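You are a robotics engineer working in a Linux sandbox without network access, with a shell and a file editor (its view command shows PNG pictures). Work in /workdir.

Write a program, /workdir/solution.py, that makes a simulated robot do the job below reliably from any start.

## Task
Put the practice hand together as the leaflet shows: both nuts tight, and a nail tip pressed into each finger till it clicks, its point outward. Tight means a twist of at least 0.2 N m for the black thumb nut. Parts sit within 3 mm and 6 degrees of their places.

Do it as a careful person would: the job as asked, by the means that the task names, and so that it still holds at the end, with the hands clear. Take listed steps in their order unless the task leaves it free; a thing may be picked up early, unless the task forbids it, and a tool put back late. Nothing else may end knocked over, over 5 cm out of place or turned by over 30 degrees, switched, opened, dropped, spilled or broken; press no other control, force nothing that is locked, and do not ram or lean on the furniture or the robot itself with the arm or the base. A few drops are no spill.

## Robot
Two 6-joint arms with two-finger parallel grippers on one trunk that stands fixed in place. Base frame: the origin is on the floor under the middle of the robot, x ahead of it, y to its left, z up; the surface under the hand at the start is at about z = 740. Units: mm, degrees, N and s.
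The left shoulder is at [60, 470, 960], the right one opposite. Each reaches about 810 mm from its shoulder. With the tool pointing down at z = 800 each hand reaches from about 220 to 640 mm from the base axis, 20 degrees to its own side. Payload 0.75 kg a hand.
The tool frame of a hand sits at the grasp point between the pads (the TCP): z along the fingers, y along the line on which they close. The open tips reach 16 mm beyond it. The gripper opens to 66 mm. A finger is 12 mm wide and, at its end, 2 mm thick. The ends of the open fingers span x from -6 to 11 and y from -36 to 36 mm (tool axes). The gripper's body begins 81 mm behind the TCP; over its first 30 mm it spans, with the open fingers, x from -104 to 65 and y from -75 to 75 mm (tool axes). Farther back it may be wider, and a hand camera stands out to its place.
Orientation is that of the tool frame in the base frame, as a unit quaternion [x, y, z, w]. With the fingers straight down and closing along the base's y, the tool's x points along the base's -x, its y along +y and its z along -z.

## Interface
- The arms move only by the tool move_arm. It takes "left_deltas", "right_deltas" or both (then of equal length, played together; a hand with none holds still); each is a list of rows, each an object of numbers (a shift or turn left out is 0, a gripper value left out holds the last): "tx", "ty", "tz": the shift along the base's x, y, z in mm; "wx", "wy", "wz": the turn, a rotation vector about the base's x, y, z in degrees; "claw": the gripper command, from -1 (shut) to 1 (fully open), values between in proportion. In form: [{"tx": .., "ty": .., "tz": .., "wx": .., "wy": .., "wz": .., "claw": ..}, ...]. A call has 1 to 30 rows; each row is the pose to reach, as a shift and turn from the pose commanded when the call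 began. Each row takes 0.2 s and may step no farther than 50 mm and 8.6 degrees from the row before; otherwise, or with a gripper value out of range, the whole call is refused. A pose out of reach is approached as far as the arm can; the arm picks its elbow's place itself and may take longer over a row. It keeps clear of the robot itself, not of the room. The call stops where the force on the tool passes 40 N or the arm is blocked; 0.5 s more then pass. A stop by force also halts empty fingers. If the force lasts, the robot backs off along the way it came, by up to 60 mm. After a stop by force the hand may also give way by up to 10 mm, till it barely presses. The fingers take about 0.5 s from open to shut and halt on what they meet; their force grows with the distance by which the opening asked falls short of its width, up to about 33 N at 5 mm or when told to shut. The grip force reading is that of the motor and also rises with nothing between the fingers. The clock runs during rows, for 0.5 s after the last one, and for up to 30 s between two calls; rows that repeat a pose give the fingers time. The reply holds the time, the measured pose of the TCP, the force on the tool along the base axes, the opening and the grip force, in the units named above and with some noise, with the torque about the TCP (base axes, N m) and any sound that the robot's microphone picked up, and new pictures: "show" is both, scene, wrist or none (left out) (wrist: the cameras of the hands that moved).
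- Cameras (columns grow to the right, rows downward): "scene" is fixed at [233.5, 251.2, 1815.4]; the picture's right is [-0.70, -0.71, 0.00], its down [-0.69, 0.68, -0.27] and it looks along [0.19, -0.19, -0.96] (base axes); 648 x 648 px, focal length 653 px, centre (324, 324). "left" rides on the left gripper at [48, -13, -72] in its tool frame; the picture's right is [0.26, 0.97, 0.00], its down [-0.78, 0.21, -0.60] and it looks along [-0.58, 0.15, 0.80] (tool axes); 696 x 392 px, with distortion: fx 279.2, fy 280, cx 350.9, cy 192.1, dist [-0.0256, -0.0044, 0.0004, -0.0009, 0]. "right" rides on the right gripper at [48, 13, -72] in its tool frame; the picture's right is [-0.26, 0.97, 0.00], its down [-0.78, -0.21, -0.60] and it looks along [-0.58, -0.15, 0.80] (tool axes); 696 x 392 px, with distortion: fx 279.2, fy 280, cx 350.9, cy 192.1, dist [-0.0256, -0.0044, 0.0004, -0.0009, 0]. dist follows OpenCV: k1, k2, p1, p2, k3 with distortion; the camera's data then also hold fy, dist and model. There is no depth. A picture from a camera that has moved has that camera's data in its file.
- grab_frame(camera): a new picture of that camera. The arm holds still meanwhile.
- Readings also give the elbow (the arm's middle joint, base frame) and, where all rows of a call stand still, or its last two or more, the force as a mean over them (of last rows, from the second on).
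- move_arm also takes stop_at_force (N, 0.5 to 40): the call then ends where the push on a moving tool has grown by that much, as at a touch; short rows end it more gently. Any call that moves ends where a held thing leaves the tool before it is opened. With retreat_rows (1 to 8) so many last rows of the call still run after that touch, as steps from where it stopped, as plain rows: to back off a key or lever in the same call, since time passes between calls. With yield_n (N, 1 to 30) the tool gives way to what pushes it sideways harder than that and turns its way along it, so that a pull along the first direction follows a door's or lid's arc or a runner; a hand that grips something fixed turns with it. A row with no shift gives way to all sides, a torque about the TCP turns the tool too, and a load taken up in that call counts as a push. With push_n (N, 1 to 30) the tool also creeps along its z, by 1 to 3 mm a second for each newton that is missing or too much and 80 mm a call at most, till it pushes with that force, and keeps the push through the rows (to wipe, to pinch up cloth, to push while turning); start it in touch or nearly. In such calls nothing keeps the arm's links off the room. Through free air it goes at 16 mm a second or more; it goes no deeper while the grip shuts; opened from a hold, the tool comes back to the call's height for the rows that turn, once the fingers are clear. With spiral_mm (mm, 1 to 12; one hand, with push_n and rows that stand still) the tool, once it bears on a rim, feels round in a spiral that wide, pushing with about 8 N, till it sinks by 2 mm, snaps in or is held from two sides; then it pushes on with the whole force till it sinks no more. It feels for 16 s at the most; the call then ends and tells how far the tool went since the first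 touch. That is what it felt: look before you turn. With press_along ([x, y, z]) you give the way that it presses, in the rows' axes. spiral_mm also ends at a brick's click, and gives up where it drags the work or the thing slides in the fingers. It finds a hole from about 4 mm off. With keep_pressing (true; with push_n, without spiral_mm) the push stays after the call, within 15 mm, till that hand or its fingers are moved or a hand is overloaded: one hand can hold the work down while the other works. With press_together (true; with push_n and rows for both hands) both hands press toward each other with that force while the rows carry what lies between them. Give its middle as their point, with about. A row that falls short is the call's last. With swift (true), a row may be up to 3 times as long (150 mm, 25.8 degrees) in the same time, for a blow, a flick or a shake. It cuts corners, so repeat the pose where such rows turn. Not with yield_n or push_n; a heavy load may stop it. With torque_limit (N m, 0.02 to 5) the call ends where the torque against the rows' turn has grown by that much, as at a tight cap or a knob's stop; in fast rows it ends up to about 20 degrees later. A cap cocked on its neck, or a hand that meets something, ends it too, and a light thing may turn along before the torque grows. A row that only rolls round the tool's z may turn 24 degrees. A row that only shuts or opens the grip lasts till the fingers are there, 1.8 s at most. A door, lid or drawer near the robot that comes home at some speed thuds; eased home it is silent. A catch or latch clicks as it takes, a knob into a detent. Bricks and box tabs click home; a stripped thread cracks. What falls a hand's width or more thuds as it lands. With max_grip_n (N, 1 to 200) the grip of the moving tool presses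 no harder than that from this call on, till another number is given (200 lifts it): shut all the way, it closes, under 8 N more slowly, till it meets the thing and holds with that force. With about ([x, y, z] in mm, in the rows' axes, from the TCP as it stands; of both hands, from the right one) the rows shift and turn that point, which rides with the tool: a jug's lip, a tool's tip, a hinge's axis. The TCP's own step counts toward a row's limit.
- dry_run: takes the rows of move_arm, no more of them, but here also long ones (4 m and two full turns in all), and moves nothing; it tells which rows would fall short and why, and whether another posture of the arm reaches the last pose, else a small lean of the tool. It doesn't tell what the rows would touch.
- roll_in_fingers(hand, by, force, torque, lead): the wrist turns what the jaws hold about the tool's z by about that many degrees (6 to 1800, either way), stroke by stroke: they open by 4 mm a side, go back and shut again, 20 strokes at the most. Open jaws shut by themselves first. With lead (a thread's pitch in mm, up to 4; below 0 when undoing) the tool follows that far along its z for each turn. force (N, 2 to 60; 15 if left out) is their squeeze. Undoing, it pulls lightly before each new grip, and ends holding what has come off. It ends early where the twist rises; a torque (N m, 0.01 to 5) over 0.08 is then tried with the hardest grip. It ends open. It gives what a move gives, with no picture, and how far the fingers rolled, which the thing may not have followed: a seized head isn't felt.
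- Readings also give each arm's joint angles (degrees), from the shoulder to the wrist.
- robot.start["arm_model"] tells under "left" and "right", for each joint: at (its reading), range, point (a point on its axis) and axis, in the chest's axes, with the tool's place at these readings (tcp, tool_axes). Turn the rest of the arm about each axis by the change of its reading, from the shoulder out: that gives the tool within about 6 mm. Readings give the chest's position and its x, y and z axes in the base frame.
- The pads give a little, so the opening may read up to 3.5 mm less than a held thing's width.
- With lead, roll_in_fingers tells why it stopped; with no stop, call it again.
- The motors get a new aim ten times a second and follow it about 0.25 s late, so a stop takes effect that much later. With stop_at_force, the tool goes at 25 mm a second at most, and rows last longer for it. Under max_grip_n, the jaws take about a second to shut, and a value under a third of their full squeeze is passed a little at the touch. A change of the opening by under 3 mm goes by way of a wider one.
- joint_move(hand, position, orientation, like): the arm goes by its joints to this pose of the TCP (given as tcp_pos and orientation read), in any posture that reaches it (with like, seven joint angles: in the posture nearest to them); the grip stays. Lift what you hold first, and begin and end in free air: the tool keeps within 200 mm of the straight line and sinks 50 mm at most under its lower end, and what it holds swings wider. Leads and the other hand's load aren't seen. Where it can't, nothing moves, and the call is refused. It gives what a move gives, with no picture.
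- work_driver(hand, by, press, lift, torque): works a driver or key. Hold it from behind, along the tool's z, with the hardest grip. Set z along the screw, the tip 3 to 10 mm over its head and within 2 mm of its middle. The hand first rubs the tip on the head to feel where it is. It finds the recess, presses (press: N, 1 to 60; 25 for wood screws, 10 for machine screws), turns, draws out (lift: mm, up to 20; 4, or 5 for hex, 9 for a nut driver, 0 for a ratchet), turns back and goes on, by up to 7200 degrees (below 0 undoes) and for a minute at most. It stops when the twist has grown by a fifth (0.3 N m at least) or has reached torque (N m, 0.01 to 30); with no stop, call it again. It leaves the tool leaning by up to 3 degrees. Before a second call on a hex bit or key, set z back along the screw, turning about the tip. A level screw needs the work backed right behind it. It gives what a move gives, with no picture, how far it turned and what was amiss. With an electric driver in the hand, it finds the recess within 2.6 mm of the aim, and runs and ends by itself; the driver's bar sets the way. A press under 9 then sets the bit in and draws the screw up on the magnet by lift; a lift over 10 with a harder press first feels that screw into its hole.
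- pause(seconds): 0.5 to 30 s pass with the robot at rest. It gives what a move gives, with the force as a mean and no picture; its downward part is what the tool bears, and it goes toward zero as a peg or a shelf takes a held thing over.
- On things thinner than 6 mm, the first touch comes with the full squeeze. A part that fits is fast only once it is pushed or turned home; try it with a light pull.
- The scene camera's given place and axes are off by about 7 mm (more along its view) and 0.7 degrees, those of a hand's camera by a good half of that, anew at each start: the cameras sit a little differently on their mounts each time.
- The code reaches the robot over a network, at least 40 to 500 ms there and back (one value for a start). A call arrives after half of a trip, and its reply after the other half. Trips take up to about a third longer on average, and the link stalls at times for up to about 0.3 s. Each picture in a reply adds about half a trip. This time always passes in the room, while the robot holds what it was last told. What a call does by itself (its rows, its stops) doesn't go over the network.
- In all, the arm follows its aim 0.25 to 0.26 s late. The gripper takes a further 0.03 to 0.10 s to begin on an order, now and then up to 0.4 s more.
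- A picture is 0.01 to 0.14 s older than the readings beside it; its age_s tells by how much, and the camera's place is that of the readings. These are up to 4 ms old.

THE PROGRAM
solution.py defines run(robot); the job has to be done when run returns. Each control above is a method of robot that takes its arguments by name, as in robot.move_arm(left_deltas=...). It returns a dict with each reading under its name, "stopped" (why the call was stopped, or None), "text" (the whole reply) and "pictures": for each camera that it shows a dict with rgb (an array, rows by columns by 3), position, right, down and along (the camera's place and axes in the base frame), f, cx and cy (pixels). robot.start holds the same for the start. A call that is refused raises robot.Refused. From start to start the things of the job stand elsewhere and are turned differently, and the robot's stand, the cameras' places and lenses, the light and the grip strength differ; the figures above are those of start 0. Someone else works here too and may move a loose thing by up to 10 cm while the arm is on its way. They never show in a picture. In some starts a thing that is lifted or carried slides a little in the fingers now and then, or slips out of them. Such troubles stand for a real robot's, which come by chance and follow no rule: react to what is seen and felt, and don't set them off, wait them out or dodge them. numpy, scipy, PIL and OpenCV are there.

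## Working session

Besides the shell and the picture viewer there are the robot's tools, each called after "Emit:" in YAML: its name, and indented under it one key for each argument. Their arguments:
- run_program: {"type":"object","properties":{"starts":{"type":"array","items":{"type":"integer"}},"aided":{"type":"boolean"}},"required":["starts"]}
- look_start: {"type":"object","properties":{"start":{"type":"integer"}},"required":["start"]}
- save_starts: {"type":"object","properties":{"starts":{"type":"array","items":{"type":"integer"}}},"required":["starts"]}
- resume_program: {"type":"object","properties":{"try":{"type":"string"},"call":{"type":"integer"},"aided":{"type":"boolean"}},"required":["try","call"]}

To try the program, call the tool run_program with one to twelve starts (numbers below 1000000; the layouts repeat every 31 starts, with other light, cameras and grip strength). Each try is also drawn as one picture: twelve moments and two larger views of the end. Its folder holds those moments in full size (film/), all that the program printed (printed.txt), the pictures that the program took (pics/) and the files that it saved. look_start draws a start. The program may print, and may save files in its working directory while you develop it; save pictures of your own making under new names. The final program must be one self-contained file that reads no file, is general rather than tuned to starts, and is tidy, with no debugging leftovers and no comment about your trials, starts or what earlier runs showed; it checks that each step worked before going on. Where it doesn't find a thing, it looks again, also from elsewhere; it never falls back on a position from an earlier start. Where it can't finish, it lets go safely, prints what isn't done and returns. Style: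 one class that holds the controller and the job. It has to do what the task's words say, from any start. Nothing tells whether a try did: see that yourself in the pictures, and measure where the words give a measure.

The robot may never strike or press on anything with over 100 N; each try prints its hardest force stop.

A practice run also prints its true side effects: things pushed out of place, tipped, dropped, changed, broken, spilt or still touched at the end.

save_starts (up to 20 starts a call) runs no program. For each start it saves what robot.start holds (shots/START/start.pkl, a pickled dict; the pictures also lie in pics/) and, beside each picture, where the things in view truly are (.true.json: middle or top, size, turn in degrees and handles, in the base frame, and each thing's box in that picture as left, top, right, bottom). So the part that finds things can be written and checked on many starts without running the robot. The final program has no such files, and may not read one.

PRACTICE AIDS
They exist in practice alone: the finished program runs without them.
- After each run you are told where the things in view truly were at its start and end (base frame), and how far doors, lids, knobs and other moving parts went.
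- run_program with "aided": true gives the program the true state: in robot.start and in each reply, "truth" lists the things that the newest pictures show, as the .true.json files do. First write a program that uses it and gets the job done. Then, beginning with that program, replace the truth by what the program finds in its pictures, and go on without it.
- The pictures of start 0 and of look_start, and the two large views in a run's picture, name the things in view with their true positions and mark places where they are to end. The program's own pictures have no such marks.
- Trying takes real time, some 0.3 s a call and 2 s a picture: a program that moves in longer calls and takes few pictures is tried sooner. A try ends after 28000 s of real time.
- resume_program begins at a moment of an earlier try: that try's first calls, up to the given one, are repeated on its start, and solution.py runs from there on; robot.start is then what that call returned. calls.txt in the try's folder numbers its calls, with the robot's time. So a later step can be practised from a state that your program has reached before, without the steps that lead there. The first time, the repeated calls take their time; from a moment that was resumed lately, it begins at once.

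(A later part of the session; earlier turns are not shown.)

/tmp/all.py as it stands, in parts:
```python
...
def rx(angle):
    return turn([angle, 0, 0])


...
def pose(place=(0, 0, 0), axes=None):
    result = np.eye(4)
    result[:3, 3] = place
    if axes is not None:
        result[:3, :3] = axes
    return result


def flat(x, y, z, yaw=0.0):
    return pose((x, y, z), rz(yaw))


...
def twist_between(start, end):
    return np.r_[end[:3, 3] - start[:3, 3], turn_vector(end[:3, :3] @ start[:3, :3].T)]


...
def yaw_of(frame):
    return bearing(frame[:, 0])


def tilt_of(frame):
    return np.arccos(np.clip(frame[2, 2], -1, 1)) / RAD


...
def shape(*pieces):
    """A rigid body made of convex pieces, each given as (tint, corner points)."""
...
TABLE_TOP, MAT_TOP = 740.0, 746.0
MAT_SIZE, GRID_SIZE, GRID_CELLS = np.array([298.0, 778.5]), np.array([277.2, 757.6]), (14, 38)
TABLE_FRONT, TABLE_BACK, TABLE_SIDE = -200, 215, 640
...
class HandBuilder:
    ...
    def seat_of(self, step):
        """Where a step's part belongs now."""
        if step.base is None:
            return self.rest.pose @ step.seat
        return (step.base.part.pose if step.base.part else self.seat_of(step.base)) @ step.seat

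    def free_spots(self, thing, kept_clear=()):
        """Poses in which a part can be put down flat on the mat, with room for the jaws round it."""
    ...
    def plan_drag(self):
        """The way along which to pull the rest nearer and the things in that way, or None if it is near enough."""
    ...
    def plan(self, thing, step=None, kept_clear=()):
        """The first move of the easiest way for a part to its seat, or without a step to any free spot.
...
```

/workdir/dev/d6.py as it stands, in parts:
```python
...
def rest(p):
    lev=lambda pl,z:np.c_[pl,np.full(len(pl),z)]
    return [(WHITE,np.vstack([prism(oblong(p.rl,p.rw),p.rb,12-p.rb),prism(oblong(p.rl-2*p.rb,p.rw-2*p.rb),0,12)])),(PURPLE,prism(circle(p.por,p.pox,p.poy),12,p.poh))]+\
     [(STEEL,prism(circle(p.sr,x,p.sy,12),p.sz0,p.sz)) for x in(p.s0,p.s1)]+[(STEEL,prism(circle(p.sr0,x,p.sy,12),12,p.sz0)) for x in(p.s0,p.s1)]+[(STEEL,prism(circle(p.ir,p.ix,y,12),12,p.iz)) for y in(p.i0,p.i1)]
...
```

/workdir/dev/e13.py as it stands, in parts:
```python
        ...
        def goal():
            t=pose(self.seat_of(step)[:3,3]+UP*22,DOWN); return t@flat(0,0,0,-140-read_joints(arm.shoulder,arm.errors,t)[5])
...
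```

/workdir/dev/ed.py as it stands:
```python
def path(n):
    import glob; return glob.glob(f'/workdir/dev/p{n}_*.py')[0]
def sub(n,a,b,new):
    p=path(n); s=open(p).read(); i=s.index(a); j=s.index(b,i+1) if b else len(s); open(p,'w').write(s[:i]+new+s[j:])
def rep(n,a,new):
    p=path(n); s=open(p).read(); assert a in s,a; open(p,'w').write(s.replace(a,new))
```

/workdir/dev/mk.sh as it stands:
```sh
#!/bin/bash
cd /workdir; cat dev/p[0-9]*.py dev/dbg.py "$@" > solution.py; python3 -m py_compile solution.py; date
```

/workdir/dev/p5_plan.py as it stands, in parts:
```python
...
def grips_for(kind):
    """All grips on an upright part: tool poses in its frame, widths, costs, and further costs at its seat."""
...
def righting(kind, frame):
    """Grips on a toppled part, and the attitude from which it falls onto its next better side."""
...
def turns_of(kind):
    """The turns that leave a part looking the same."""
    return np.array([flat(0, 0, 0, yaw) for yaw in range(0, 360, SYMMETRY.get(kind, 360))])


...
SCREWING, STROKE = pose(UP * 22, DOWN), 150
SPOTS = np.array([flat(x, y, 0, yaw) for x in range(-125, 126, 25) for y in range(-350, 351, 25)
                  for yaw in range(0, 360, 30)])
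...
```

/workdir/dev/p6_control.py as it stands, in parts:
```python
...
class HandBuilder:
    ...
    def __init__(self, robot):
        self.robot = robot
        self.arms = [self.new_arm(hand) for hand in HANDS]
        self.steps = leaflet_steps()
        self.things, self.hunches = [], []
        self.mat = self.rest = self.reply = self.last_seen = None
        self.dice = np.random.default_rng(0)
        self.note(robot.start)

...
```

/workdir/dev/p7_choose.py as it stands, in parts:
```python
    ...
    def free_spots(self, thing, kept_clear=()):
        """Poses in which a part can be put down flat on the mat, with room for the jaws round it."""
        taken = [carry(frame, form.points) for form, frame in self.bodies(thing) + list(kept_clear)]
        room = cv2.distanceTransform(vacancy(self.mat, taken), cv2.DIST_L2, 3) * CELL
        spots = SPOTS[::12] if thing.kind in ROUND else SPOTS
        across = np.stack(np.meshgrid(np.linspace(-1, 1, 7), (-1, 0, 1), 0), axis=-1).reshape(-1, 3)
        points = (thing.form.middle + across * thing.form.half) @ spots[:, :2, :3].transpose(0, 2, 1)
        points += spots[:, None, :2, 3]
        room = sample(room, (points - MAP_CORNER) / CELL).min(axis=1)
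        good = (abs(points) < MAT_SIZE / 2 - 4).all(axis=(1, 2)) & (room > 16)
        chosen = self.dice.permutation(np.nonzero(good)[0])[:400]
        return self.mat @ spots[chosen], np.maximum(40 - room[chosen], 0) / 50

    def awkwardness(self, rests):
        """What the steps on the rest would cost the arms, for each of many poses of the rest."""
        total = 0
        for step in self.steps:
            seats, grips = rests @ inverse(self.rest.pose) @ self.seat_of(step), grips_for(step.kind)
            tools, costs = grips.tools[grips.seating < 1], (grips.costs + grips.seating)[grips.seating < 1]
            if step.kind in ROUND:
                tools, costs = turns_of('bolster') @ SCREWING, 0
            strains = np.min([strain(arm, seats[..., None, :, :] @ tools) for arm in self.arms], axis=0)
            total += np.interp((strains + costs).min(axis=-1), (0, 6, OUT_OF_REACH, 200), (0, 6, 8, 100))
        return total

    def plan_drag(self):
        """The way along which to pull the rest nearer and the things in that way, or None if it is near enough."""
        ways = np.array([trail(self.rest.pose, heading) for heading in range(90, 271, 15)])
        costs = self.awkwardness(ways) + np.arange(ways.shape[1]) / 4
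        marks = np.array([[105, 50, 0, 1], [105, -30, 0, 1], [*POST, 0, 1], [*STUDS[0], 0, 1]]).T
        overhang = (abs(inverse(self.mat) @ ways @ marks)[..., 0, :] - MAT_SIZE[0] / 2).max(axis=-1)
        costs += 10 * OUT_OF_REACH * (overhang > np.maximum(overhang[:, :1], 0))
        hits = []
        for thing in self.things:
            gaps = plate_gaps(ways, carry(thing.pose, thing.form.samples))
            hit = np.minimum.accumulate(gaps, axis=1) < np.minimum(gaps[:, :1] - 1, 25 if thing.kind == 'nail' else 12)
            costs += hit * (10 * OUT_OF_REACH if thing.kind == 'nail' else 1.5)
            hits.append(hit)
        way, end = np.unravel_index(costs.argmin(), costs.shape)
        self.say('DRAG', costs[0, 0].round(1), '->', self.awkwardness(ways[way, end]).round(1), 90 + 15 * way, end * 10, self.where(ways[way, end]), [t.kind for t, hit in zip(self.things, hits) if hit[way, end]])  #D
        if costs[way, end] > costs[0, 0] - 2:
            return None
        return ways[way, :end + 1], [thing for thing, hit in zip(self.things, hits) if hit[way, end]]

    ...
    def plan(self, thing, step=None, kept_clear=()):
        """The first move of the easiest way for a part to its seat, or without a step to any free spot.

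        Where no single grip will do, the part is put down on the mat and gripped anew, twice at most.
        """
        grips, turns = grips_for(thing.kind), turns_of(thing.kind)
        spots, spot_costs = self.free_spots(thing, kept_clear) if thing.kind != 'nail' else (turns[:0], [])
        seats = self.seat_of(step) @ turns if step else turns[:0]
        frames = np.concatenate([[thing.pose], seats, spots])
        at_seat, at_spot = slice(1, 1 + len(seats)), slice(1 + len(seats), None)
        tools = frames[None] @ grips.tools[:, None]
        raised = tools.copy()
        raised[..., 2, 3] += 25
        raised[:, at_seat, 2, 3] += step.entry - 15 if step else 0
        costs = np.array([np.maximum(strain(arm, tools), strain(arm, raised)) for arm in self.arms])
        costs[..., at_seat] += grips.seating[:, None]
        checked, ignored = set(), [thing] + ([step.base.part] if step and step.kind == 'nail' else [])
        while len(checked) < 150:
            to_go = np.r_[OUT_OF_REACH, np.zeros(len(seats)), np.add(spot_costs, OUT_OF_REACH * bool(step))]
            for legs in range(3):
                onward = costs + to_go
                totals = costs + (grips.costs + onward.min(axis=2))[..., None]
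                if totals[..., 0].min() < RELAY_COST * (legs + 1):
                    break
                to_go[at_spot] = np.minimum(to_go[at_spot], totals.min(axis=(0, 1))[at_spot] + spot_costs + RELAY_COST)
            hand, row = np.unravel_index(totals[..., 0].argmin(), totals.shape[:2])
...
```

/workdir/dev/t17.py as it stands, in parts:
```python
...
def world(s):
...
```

```bash
cd /workdir/dev && python3 - <<'E'
from ed import *
rep(7,"np.arange(ways.shape[1]) / 4","np.arange(ways.shape[1]) * 0.4")
rep(5,"for y in range(-350, 351, 25)","for y in range(-525, 526, 25)")
sub(7,"        good = (abs(points)","\n    def awkwardness","""        on_mat = (abs(points) < MAT_SIZE / 2 - 4).all(axis=(1, 2))
        beside = ((abs(points) > [-1, MAT_SIZE[1] / 2 + 16]) & (abs(points) < [175, TABLE_SIDE - 60])).all(axis=(1, 2))
        chosen = self.dice.permutation(np.nonzero((on_mat | beside) & (room > 16))[0])[:500]
        spots = self.mat @ spots[chosen]
        spots[beside[chosen], 2, 3] = TABLE_TOP
        return spots, np.maximum(40 - room[chosen], 0) / 50
""")
rep(7,"put down flat on the mat, with","put down flat, with")
sub(7,"        grips, turns = grips_for(thing.kind), turns_of","        seats = self.seat_of(step) @ turns","""        grips, turns = grips_for(thing.kind), turns_of(thing.kind)
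        spots, spot_costs = self.free_spots(thing, kept_clear) if thing.kind != 'nail' else (turns[:0], [])
        if tilt_of(thing.pose) > 55 and thing.kind != 'nail':
            grips, attitude = righting(thing.kind, thing.pose)
            step, spots = None, spots @ attitude
""")
rep(7,"""        costs[..., at_seat] += grips.seating[:, None]
""","""        costs[..., at_seat] += grips.seating[:, None]
        costs[..., 0] += 1 + tools[:, 0, 2, 2] + self.dice.random(costs.shape[:2]) * min(self.mishaps, 3) / 2
""")
rep(7,"put down on the mat and gripped anew","put down and gripped anew")
rep(6,"        self.dice = np.random.default_rng(0)\n","        self.dice, self.mishaps = np.random.default_rng(0), 0\n")
E
cat > t18.py <<'E'
from t17 import *
for s in map(int,sys.argv[1:]) if sys.argv[1:] else range(31):
    b=world(s); out=[]; b.say=lambda *a:0; t=time.time(); r0=b.rest.pose
    if s==15:
        f=[t for t in b.things if t.kind=='long finger'][0]; f.pose=f.pose@pose(f.form.middle+[0,0,0],rx(90))@pose(-f.form.middle)
    for k in range(9):
        d=b.plan_drag()
        if not d: break
        if d[1]:
            m=b.plan(d[1][0],None,[(b.rest.form,p) for p in d[0][::-2]]); out.append(f'~{m.thing.kind[:3]}{m.cost:.0f}')
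            if m.cost>=50: break
            m.thing.pose=m.goal
        else: b.rest.pose=d[0][-1]; out.append(f'D{len(d[0])-1}')
    for step in b.steps:
      for k in range(5):
        c=[th for th in b.things if th.kind==step.kind and not th.step]
        if not c: out.append('?'+step.kind); step.part=Record(pose=b.seat_of(step)); break
        m=min((b.plan(th,step) for th in c),key=lambda m:m.cost)
        if m.cost>=50: out.append(step.name.upper()+'!!'); m.goal=b.seat_of(step); m.turn=1
        elif m.cost>3.5 or m.turn is None: out.append(f"{step.name[:3]+step.kind[-3:]}{m.cost:.0f}"+'>'*(m.turn is None))
        m.thing.pose=flat(*m.goal[:2,3],746 if abs(m.goal[1,3])<400 else 740,yaw_of(m.goal)) if m.turn is None else m.goal
        if m.turn is not None: m.thing.step=step; step.part=m.thing; break
    print(s,twist_between(r0,b.rest.pose)[[0,1,5]].round(),' '.join(out),f'{time.time()-t:.0f}s',flush=True)
E
(python3 t18.py $(seq 0 2 30) > /tmp/a.txt 2>&1 &  python3 t18.py $(seq 1 2 30) > /tmp/b.txt 2>&1; wait); sort -n /tmp/a.txt /tmp/b.txt | cut -c1-200
```

```text
0 [-40. 106.  16.] ~ris0 ~pal0 D12 thuumb4> indger4> midger4> ringer4> reanut3> NAIL OF THE THUMB!! NAIL OF THE INDEX FINGER!! NAIL OF THE MIDDLE FINGER!! 9s
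1 [-43.  44.  22.] ~bol0 D8 thuumb8> thuumb4> indger4 ringer6> NAIL OF THE THUMB!! 6s
2 [-36.  97.  15.] ~pal0 D11 indger4> midger4> ringer4> reanut3> NAIL OF THE THUMB!! NAIL OF THE INDEX FINGER!! NAIL OF THE MIDDLE FINGER!! 7s
3 [-40. 106.  16.] ~pal0 D12 thuumb4> indger4> midger4> ringer6> litger4> fronut3> NAIL OF THE THUMB!! NAIL OF THE INDEX FINGER!! NAIL OF THE MIDDLE FINGER!! NAIL OF THE LITTLE FINGER!! 7s
4 [-34.  97.  17.] ~ris0 ~pal0 D11 indger4> midger4> ringer5> litger4> reanut3> fronut3> NAIL OF THE THUMB!! NAIL OF THE INDEX FINGER!! NAIL OF THE MIDDLE FINGER!! 9s
5 [-114.   53.  -65.] ~ris0 ~pal0 D20 bolter11> bolter4 litger9> litger6 NAIL OF THE LITTLE FINGER!! 6s
6 [-41.  67.  19.] ~ris0 ~pal0 D9 thuumb9> thuumb4 indger5> midger4 NAIL OF THE THUMB!! NAIL OF THE INDEX FINGER!! 7s
7 [ -4.  64. -12.] D7 indger3> midger4> ringer4> litger7> NAIL OF THE INDEX FINGER!! NAIL OF THE MIDDLE FINGER!! NAIL OF THE RING FINGER!! NAIL OF THE LITTLE FINGER!! 8s
8 [-55.  64. -47.] ~pal0 D14 thuumb4> indger4> midger4> ringer4> litger4> reanut3> fronut3> NAIL OF THE INDEX FINGER!! NAIL OF THE MIDDLE FINGER!! NAIL OF THE RING FINGER!! NAIL OF THE LITTLE FINGER!!
9 [-41.  67.  19.] ~pal1 D9 thuumb8> indger4> midger4> litger7> reanut4> NAIL OF THE THUMB!! NAIL OF THE INDEX FINGER!! 7s
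10 [-76. 114.  26.] ~pal0 D15 thuumb5> indger4> midger4 ringer4 NAIL OF THE THUMB!! NAIL OF THE INDEX FINGER!! 7s
11 [-41.  67.  19.] ~pal0 ~nut0 D9 thuumb11> thuumb7> indger4> midger4 NAIL OF THE THUMB!! NAIL OF THE INDEX FINGER!! 7s
12 [-45. 212.  13.] ~pal0 ~dom0 D20 D2 froser3> thuumb4> indger4> midger4> ringer5> litger4> NAIL OF THE THUMB!! NAIL OF THE INDEX FINGER!! NAIL OF THE MIDDLE FINGER!! NAIL OF THE RING FINGER!! NAIL O
13 [-40. 106.  16.] ~pal0 ~med0 D12 thuumb4> indger3> midger4> ringer4> reanut3> NAIL OF THE THUMB!! NAIL OF THE INDEX FINGER!! NAIL OF THE MIDDLE FINGER!! 9s
14 [-40. 106.  16.] ~pal0 ~nut0 D12 thuumb4> indger4> midger5> NAIL OF THE THUMB!! NAIL OF THE INDEX FINGER!! 7s
15 [0. 0. 0.] ~ris0 ~bol0 ~pal50 PALM SHELL!! thuumb9> indger5> midger1> DOMED SHELL!! NAIL OF THE THUMB!! 8s
16 [0. 0. 0.] FRONT RISER!! THUMB!! 5s
17 [-40. 106.  16.] ~pal0 D12 thuumb4> indger4> midger4> ringer4> NAIL OF THE THUMB!! NAIL OF THE INDEX FINGER!! NAIL OF THE MIDDLE FINGER!! 7s
18 [0. 0. 0.] ~pal1 ~dom50 PALM SHELL!! thuumb10> thuumb8> indger5 midger8> DOMED SHELL!! NAIL OF THE THUMB!! 6s
19 [0. 0. 0.] ~ris0 ~ris0 ~bol0 ~pal50 REAR RISER!! PALM SHELL!! THUMB!! INDEX FINGER!! midger10 ringer5 DOMED SHELL!! REAR NUT!! NAIL OF THE THUMB!! NAIL OF THE INDEX FINGER!! NAIL OF THE MIDDLE FING
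20 [-24. 136.  10.] ~pal0 D14 thuumb4> indger4> midger4> ringer4> litger4> fronut3> NAIL OF THE THUMB!! NAIL OF THE INDEX FINGER!! NAIL OF THE MIDDLE FINGER!! NAIL OF THE RING FINGER!! NAIL OF THE LIT
21 [-75. 151.   9.] ~pal1 D17 thuumb5> indger4> midger4 ringer4 reanut4> NAIL OF THE THUMB!! NAIL OF THE INDEX FINGER!! 8s
22 [-1. 50.  1.] D5 thuumb4> indger4> midger5> ringer5> litger4> NAIL OF THE THUMB!! NAIL OF THE INDEX FINGER!! NAIL OF THE MIDDLE FINGER!! NAIL OF THE RING FINGER!! NAIL OF THE LITTLE FINGER!! 9s
23 [0. 0. 0.] ringer7> litger4 6s
24 [-40. 106.  16.] ~pal0 D12 thuumb4> indger4> midger4> ringer4 reanut3> NAIL OF THE THUMB!! NAIL OF THE INDEX FINGER!! NAIL OF THE MIDDLE FINGER!! 7s
25 [-32.  88.  14.] ~pal0 D10 thuumb4> indger4> midger4> ringer4> litger4 reanut3> NAIL OF THE THUMB!! NAIL OF THE INDEX FINGER!! NAIL OF THE MIDDLE FINGER!! 9s
26 [0. 0. 0.] ~bol0 ~pal50 palalm4 thuumb7> ringer6> domome12> domome9> NAIL OF THE THUMB!! 6s
27 [-40. 106.  16.] ~pal0 D12 thuumb4> indger4> midger4> ringer4> litger4> reanut3> NAIL OF THE THUMB!! NAIL OF THE INDEX FINGER!! NAIL OF THE MIDDLE FINGER!! 8s
28 [0. 0. 0.] ~bol0 ~pal50 PALM SHELL!! thuumb8> indger5 DOMED SHELL!! NAIL OF THE THUMB!! 5s
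29 [0. 0. 0.] ~ris0 ~bol0 ~pal50 REAR RISER!! PALM SHELL!! THUMB!! INDEX FINGER!! midger9 ringer5 litger7> DOMED SHELL!! REAR NUT!! NAIL OF THE THUMB!! NAIL OF THE INDEX FINGER!! NAIL OF THE MIDDLE FI
30 [-41.  67.  19.] ~pal0 D9 indger4> midger5> ringer4> litger5> reanut4> NAIL OF THE THUMB!! NAIL OF THE INDEX FINGER!! 6s
```

```bash
cd /workdir && ls dev && wc -l dev/p*.py && cat mk.sh
```

```text
L.py
R.py
V.py
ba.py
ba8.pkl
base0.py
c1.py
c2.py
c3.py
c4.py
c5.py
c6.py
d1.py
d10.py
d11.py
d2.py
d3.py
d4.py
d5.py
d6.py
d7.py
d8.py
d9.py
dbg.py
e1.py
e10.py
e11.py
e12.py
e13.py
e2.py
e3.py
e4.py
e5.py
e6.py
e7.py
e8.py
e9.py
ed.py
jt.py
mk.sh
mont.py
p0_geom.py
p1_arm.py
p2_vision.py
p3_models.py
p4_find.py
p5_plan.py
p6_control.py
p7_choose.py
p8_skills.py
res.py
sm.py
st.py
t1.py
t10.py
t11.py
t12.py
t13.py
t14.py
t15.py
t16.py
t17.py
t18.py
t2.py
t3.py
t4.py
t5.py
t6.py
t7.py
t8.py
t9.py
vs.pkl
vs8.pkl
vs_pose.pkl
  108 dev/p0_geom.py
  166 dev/p1_arm.py
  256 dev/p2_vision.py
  120 dev/p3_models.py
  243 dev/p4_find.py
  107 dev/p5_plan.py
  350 dev/p6_control.py
  107 dev/p7_choose.py
  144 dev/p8_skills.py
 1601 totalcat: mk.sh: No such file or directory
```

```bash
cd /workdir && cat dev/p0_geom.py dev/p1_arm.py
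```

```text
"""Assembles the practice hand with two arms, guided by the hand cameras.

Units are mm, degrees, N and s. A pose is a 4 x 4 matrix. A twist is a shift
followed by a rotation vector, both in base axes and about the pose's origin.
"""
from contextlib import suppress
from functools import lru_cache
from types import SimpleNamespace as Record

import cv2
import numpy as np
from scipy.spatial import ConvexHull
from scipy.spatial.transform import Rotation

cv2.setNumThreads(1)

# ---------------------------------------------------------------- poses

RAD = np.pi / 180
UP = np.array([0.0, 0.0, 1.0])
DOWN = np.diag([-1.0, 1.0, -1.0])
norm = np.linalg.norm


def turn(vector):
    return cv2.Rodrigues(np.asarray(vector, float) * RAD)[0]


def turn_vector(matrix):
    return Rotation.from_matrix(matrix).as_rotvec() / RAD


def rx(angle):
    return turn([angle, 0, 0])


def ry(angle):
    return turn([0, angle, 0])


def rz(angle):
    return turn([0, 0, angle])


def wrap(angle):
    return (angle + 180) % 360 - 180


def unit(vector):
    return vector / np.maximum(norm(vector, axis=-1, keepdims=True), 1e-9)


def pose(place=(0, 0, 0), axes=None):
    result = np.eye(4)
    result[:3, 3] = place
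    if axes is not None:
        result[:3, :3] = axes
    return result


def flat(x, y, z, yaw=0.0):
    return pose((x, y, z), rz(yaw))


def inverse(frame):
    return pose(-frame[:3, 3] @ frame[:3, :3], frame[:3, :3].T)


def carry(frame, points):
    return np.asarray(points, float) @ frame[:3, :3].T + frame[:3, 3]


def shifted(frame, shift):
    return pose(frame[:3, 3] + shift, frame[:3, :3])


def twisted(frame, twist):
    return pose(frame[:3, 3] + twist[:3], turn(twist[3:]) @ frame[:3, :3])


def twist_between(start, end):
    return np.r_[end[:3, 3] - start[:3, 3], turn_vector(end[:3, :3] @ start[:3, :3].T)]


def bearing(vector):
    return np.arctan2(vector[1], vector[0]) / RAD


def yaw_of(frame):
    return bearing(frame[:, 0])


def tilt_of(frame):
    return np.arccos(np.clip(frame[2, 2], -1, 1)) / RAD


def lever(offset):
    """Matrix that restates a twist about a point `offset` away from its origin."""
    result = np.eye(6)
    result[:3, 3:] = np.cross(np.eye(3), offset).T * RAD
    return result


def both(axes):
    """Matrix that restates a twist given in `axes` in base axes."""
    return np.kron(np.eye(2), axes[:3, :3])


# ---------------------------------------------------------------- the arms

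HANDS = ('left', 'right')
SIDE = {'left': 1, 'right': -1}
UPPER_ARM, FOREARM, HAND_LENGTH, ELBOW_CRANK = 305.9, 300.0, 199.7, 11.3
WRIST_REACH, TRUNK_FRONT = 596, 200
JOINT_RANGE = np.array([[-174, 174], [-100, 69.5], [26, 175], [-174, 174], [-100, 125], [-174, 174]])
EASY_RANGE = np.array([[-120, 120], [-60, 68], [30, 150], [-90, 90], [20, 118], [-168, 168]])
OUT_OF_REACH = 50
# Degrees that each joint gives under one N m.
JOINT_GIVE = np.array([0.2, 0.14, 0.12, 0.6, 0.9, 1.0])


def chain(shoulder, joints):
    """Tool pose, joint axes and joint places. Joints 1, 4 and 6 count anticlockwise on both arms."""
    waist = rz(joints[0])
    forearm = waist @ ry(joints[1] + joints[2])
    wrist = forearm @ rz(joints[3])
    tool = wrist @ ry(joints[4]) @ rz(joints[5])
    elbow = shoulder + (waist @ ry(joints[1] + ELBOW_CRANK))[:, 2] * UPPER_ARM
    centre = elbow + forearm[:, 2] * FOREARM
    axes = np.array([UP, waist[:, 1], waist[:, 1], forearm[:, 2], wrist[:, 1], tool[:, 2]])
    places = np.array([shoulder, shoulder, elbow, centre, centre, centre])
    return pose(centre + tool[:, 2] * HAND_LENGTH, tool), axes, places


def jacobian(shoulder, joints):
    tool, axes, places = chain(shoulder, joints)
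    return np.c_[np.cross(axes, tool[:3, 3] - places) * RAD, axes].T


def wrist_centre(shoulder, tool):
    return tool[..., :3, 3] - tool[..., :3, 2] * HAND_LENGTH - shoulder


def joints_for(shoulder, tool):
    """Elbow-up joint angles for tool poses; the arm comes out straight where they are out of reach."""
    x, y, z = np.moveaxis(wrist_centre(shoulder, tool), -1, 0)
    cosine = (x * x + y * y + z * z - UPPER_ARM ** 2 - FOREARM ** 2) / (2 * UPPER_ARM * FOREARM)
    bend = np.arccos(np.clip(cosine, -1, 1))
    lift = np.arctan2(np.hypot(x, y), z) - np.arctan2(FOREARM * np.sin(bend), UPPER_ARM + FOREARM * np.cos(bend))
    waist = np.arctan2(y, x)
    pitch, swing = (lift + bend)[..., None], waist[..., None]
    outward = tool[..., 0, :3] * np.cos(swing) + tool[..., 1, :3] * np.sin(swing)
    sideways = tool[..., 1, :3] * np.cos(swing) - tool[..., 0, :3] * np.sin(swing)
    across = outward * np.cos(pitch) - tool[..., 2, :3] * np.sin(pitch)
    along = outward * np.sin(pitch) + tool[..., 2, :3] * np.cos(pitch)
    return np.stack([waist, lift - ELBOW_CRANK * RAD, bend + ELBOW_CRANK * RAD,
                     np.arctan2(sideways[..., 2], across[..., 2]), np.arccos(np.clip(along[..., 2], -1, 1)),
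                     np.arctan2(along[..., 1], -along[..., 0])], axis=-1) / RAD


def best_joints(shoulder, tool, joints):
    """Joint angles that agree best with the readings of both the tool's pose and the joints."""
    slopes = jacobian(shoulder, joints)
    miss = twist_between(chain(shoulder, joints)[0], tool)
    return joints + np.linalg.solve(slopes.T @ slopes + 2 * np.eye(6), miss @ slopes)


def weight_torques(joints):
    """Rough torques (N m) that the arm's own weight puts on its joints."""
    tool, axes, places = chain(np.zeros(3), joints)
    masses = np.array([places[1:3].mean(axis=0), places[2:4].mean(axis=0), carry(tool, [-10, 0, -115])])
    borne = np.array([[1], [2], [5]]) >= np.arange(6)
    arms = masses[:, None] - places
    return np.array([7.8, 7.4, 8.8]) @ (borne * (arms[..., 0] * axes[:, 1] - arms[..., 1] * axes[:, 0])) / 1000


def joint_play(joints):
    """How far friction lets each joint's aim stray either way before the joint follows."""
    return np.array([0.27, 0.15 + 0.06 * abs(weight_torques(joints)[1]), 0.45, 0.2, 0.1, 0.35])


def joint_lag(joints, ways):
    """How far each joint's aim must lead it when it moves in the given ways (-1 to 1)."""
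    return joint_play(joints) * ways - weight_torques(joints) * JOINT_GIVE


# An arm's errors: joint zeros, sag of the bending joints, twist of its base, twist of its camera.
ZEROS, SAG, BASE, MOUNT = slice(0, 6), slice(6, 10), slice(10, 16), slice(16, 22)
ERROR_SIGMAS = np.array([1, 1, 1, 3, 3, 3, 0.04, 0.1, 0.4, 0.4, 15, 15, 6, 0.4, 0.4, 1.5, 5, 5, 6, 0.5, 0.5, 0.5])


def joint_errors(errors, joints):
    return errors[ZEROS] + weight_torques(joints) * np.r_[0, errors[SAG], 0]


def base_error(shoulder, errors):
    return twisted(pose(shoulder), errors[BASE]) @ pose(-shoulder)


def true_tool(shoulder, errors, joints):
    return base_error(shoulder, errors) @ chain(shoulder, joints + joint_errors(errors, joints))[0]


def read_joints(shoulder, errors, tool):
    """The joint readings at which the tool truly has this pose."""
    joints = joints_for(shoulder, inverse(base_error(shoulder, errors)) @ tool)
    return joints - joint_errors(errors, joints)


def strain(arm, tools):
    """What it costs an arm to take true tool poses: 0 with ease, about 1 stretched, OUT_OF_REACH or more."""
    tools = inverse(base_error(arm.shoulder, arm.errors)) @ tools
    joints = joints_for(arm.shoulder, tools) - arm.errors[ZEROS]
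    wrist = wrist_centre(arm.shoulder, tools)
    reach = norm(wrist, axis=-1)
    barred = (reach > WRIST_REACH - 2) | (wrist[..., 0] + arm.shoulder[0] < TRUNK_FRONT)
    barred |= ((joints < EASY_RANGE[:, 0]) | (joints > EASY_RANGE[:, 1])).any(axis=-1)
    near_stop = np.interp(abs(joints[..., 5]), (0, 155, 170), (0, 0.2, 1.2)) + np.maximum(joints[..., 1] - 64, 0) / 5
    return (np.maximum(reach - 555, 0) / 30) ** 2 + near_stop + OUT_OF_REACH * barred


def sweep(shoulder, start, end):
    """A way between two tool poses that swings round the shoulder and never overturns the wrist."""
    def describe(tool):
        centre = wrist_centre(shoulder, tool)
        local = rz(-bearing(centre)) @ tool[:3, :3] @ DOWN
        lean = unit(np.cross(UP, local[:, 2])) * tilt_of(local)
        roll = -joints_for(shoulder, tool)[5]
        spin = roll + wrap(yaw_of(turn(-lean) @ local) - roll)
        return np.r_[bearing(centre), norm(centre[:2]), tool[2, 3], spin, lean @ rz(spin)]

    first, last = describe(start), describe(end)

    def at(share):
        waist, radius, height, spin, *lean = first + (last - first) * share
        axes = rz(waist + spin) @ turn(lean) @ DOWN
        rise = height - axes[2, 2] * HAND_LENGTH - shoulder[2]
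        radius = min(radius, np.sqrt(WRIST_REACH ** 2 - rise ** 2))
        return pose(shoulder + rz(waist) @ [radius, 0, rise] + axes[:, 2] * HAND_LENGTH, axes)

    return at


def straight(start, end):
    twist = twist_between(start, end)
    return lambda share: twisted(start, twist * share)


def steps_along(way, stride, swing=7.0):
    """Poses along a way, at most `stride` mm and `swing` degrees apart."""
    rough = [way(share) for share in np.linspace(0, 1, 7)]
    twists = np.array([twist_between(a, b) for a, b in zip(rough, rough[1:])])
    count = int(6 * max(norm(twists[:, :3], axis=1).max() / stride, norm(twists[:, 3:], axis=1).max() / swing)) + 1
    return [way(share) for share in np.linspace(0, 1, count + 1)[1:]]


def tool_axes(heading, lean=0.0, cant=0.0):
    """Tool pointing down with its camera facing `heading`, leant forward and canted sideways."""
    return rz(heading) @ rx(cant) @ ry(-lean) @ DOWN


def camera_mount(arm, errors):
    return twisted(arm.mount, errors[MOUNT])


def camera_slopes(arm, errors, joints):
    """The hand camera's true pose, and its twist for a unit change of each of the arm's errors."""
    base = base_error(arm.shoulder, errors)
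    tool, axes, places = chain(arm.shoulder, joints + joint_errors(errors, joints))
    camera = base @ tool @ camera_mount(arm, errors)
    axes = axes @ base[:3, :3].T
    by_joint = np.c_[np.cross(axes, camera[:3, 3] - carry(base, places)) * RAD, axes].T
    by_sag = (by_joint * weight_torques(joints))[:, 1:5]
    return camera, np.c_[by_joint, by_sag, lever(camera[:3, 3] - arm.shoulder), both(base @ tool)]
```

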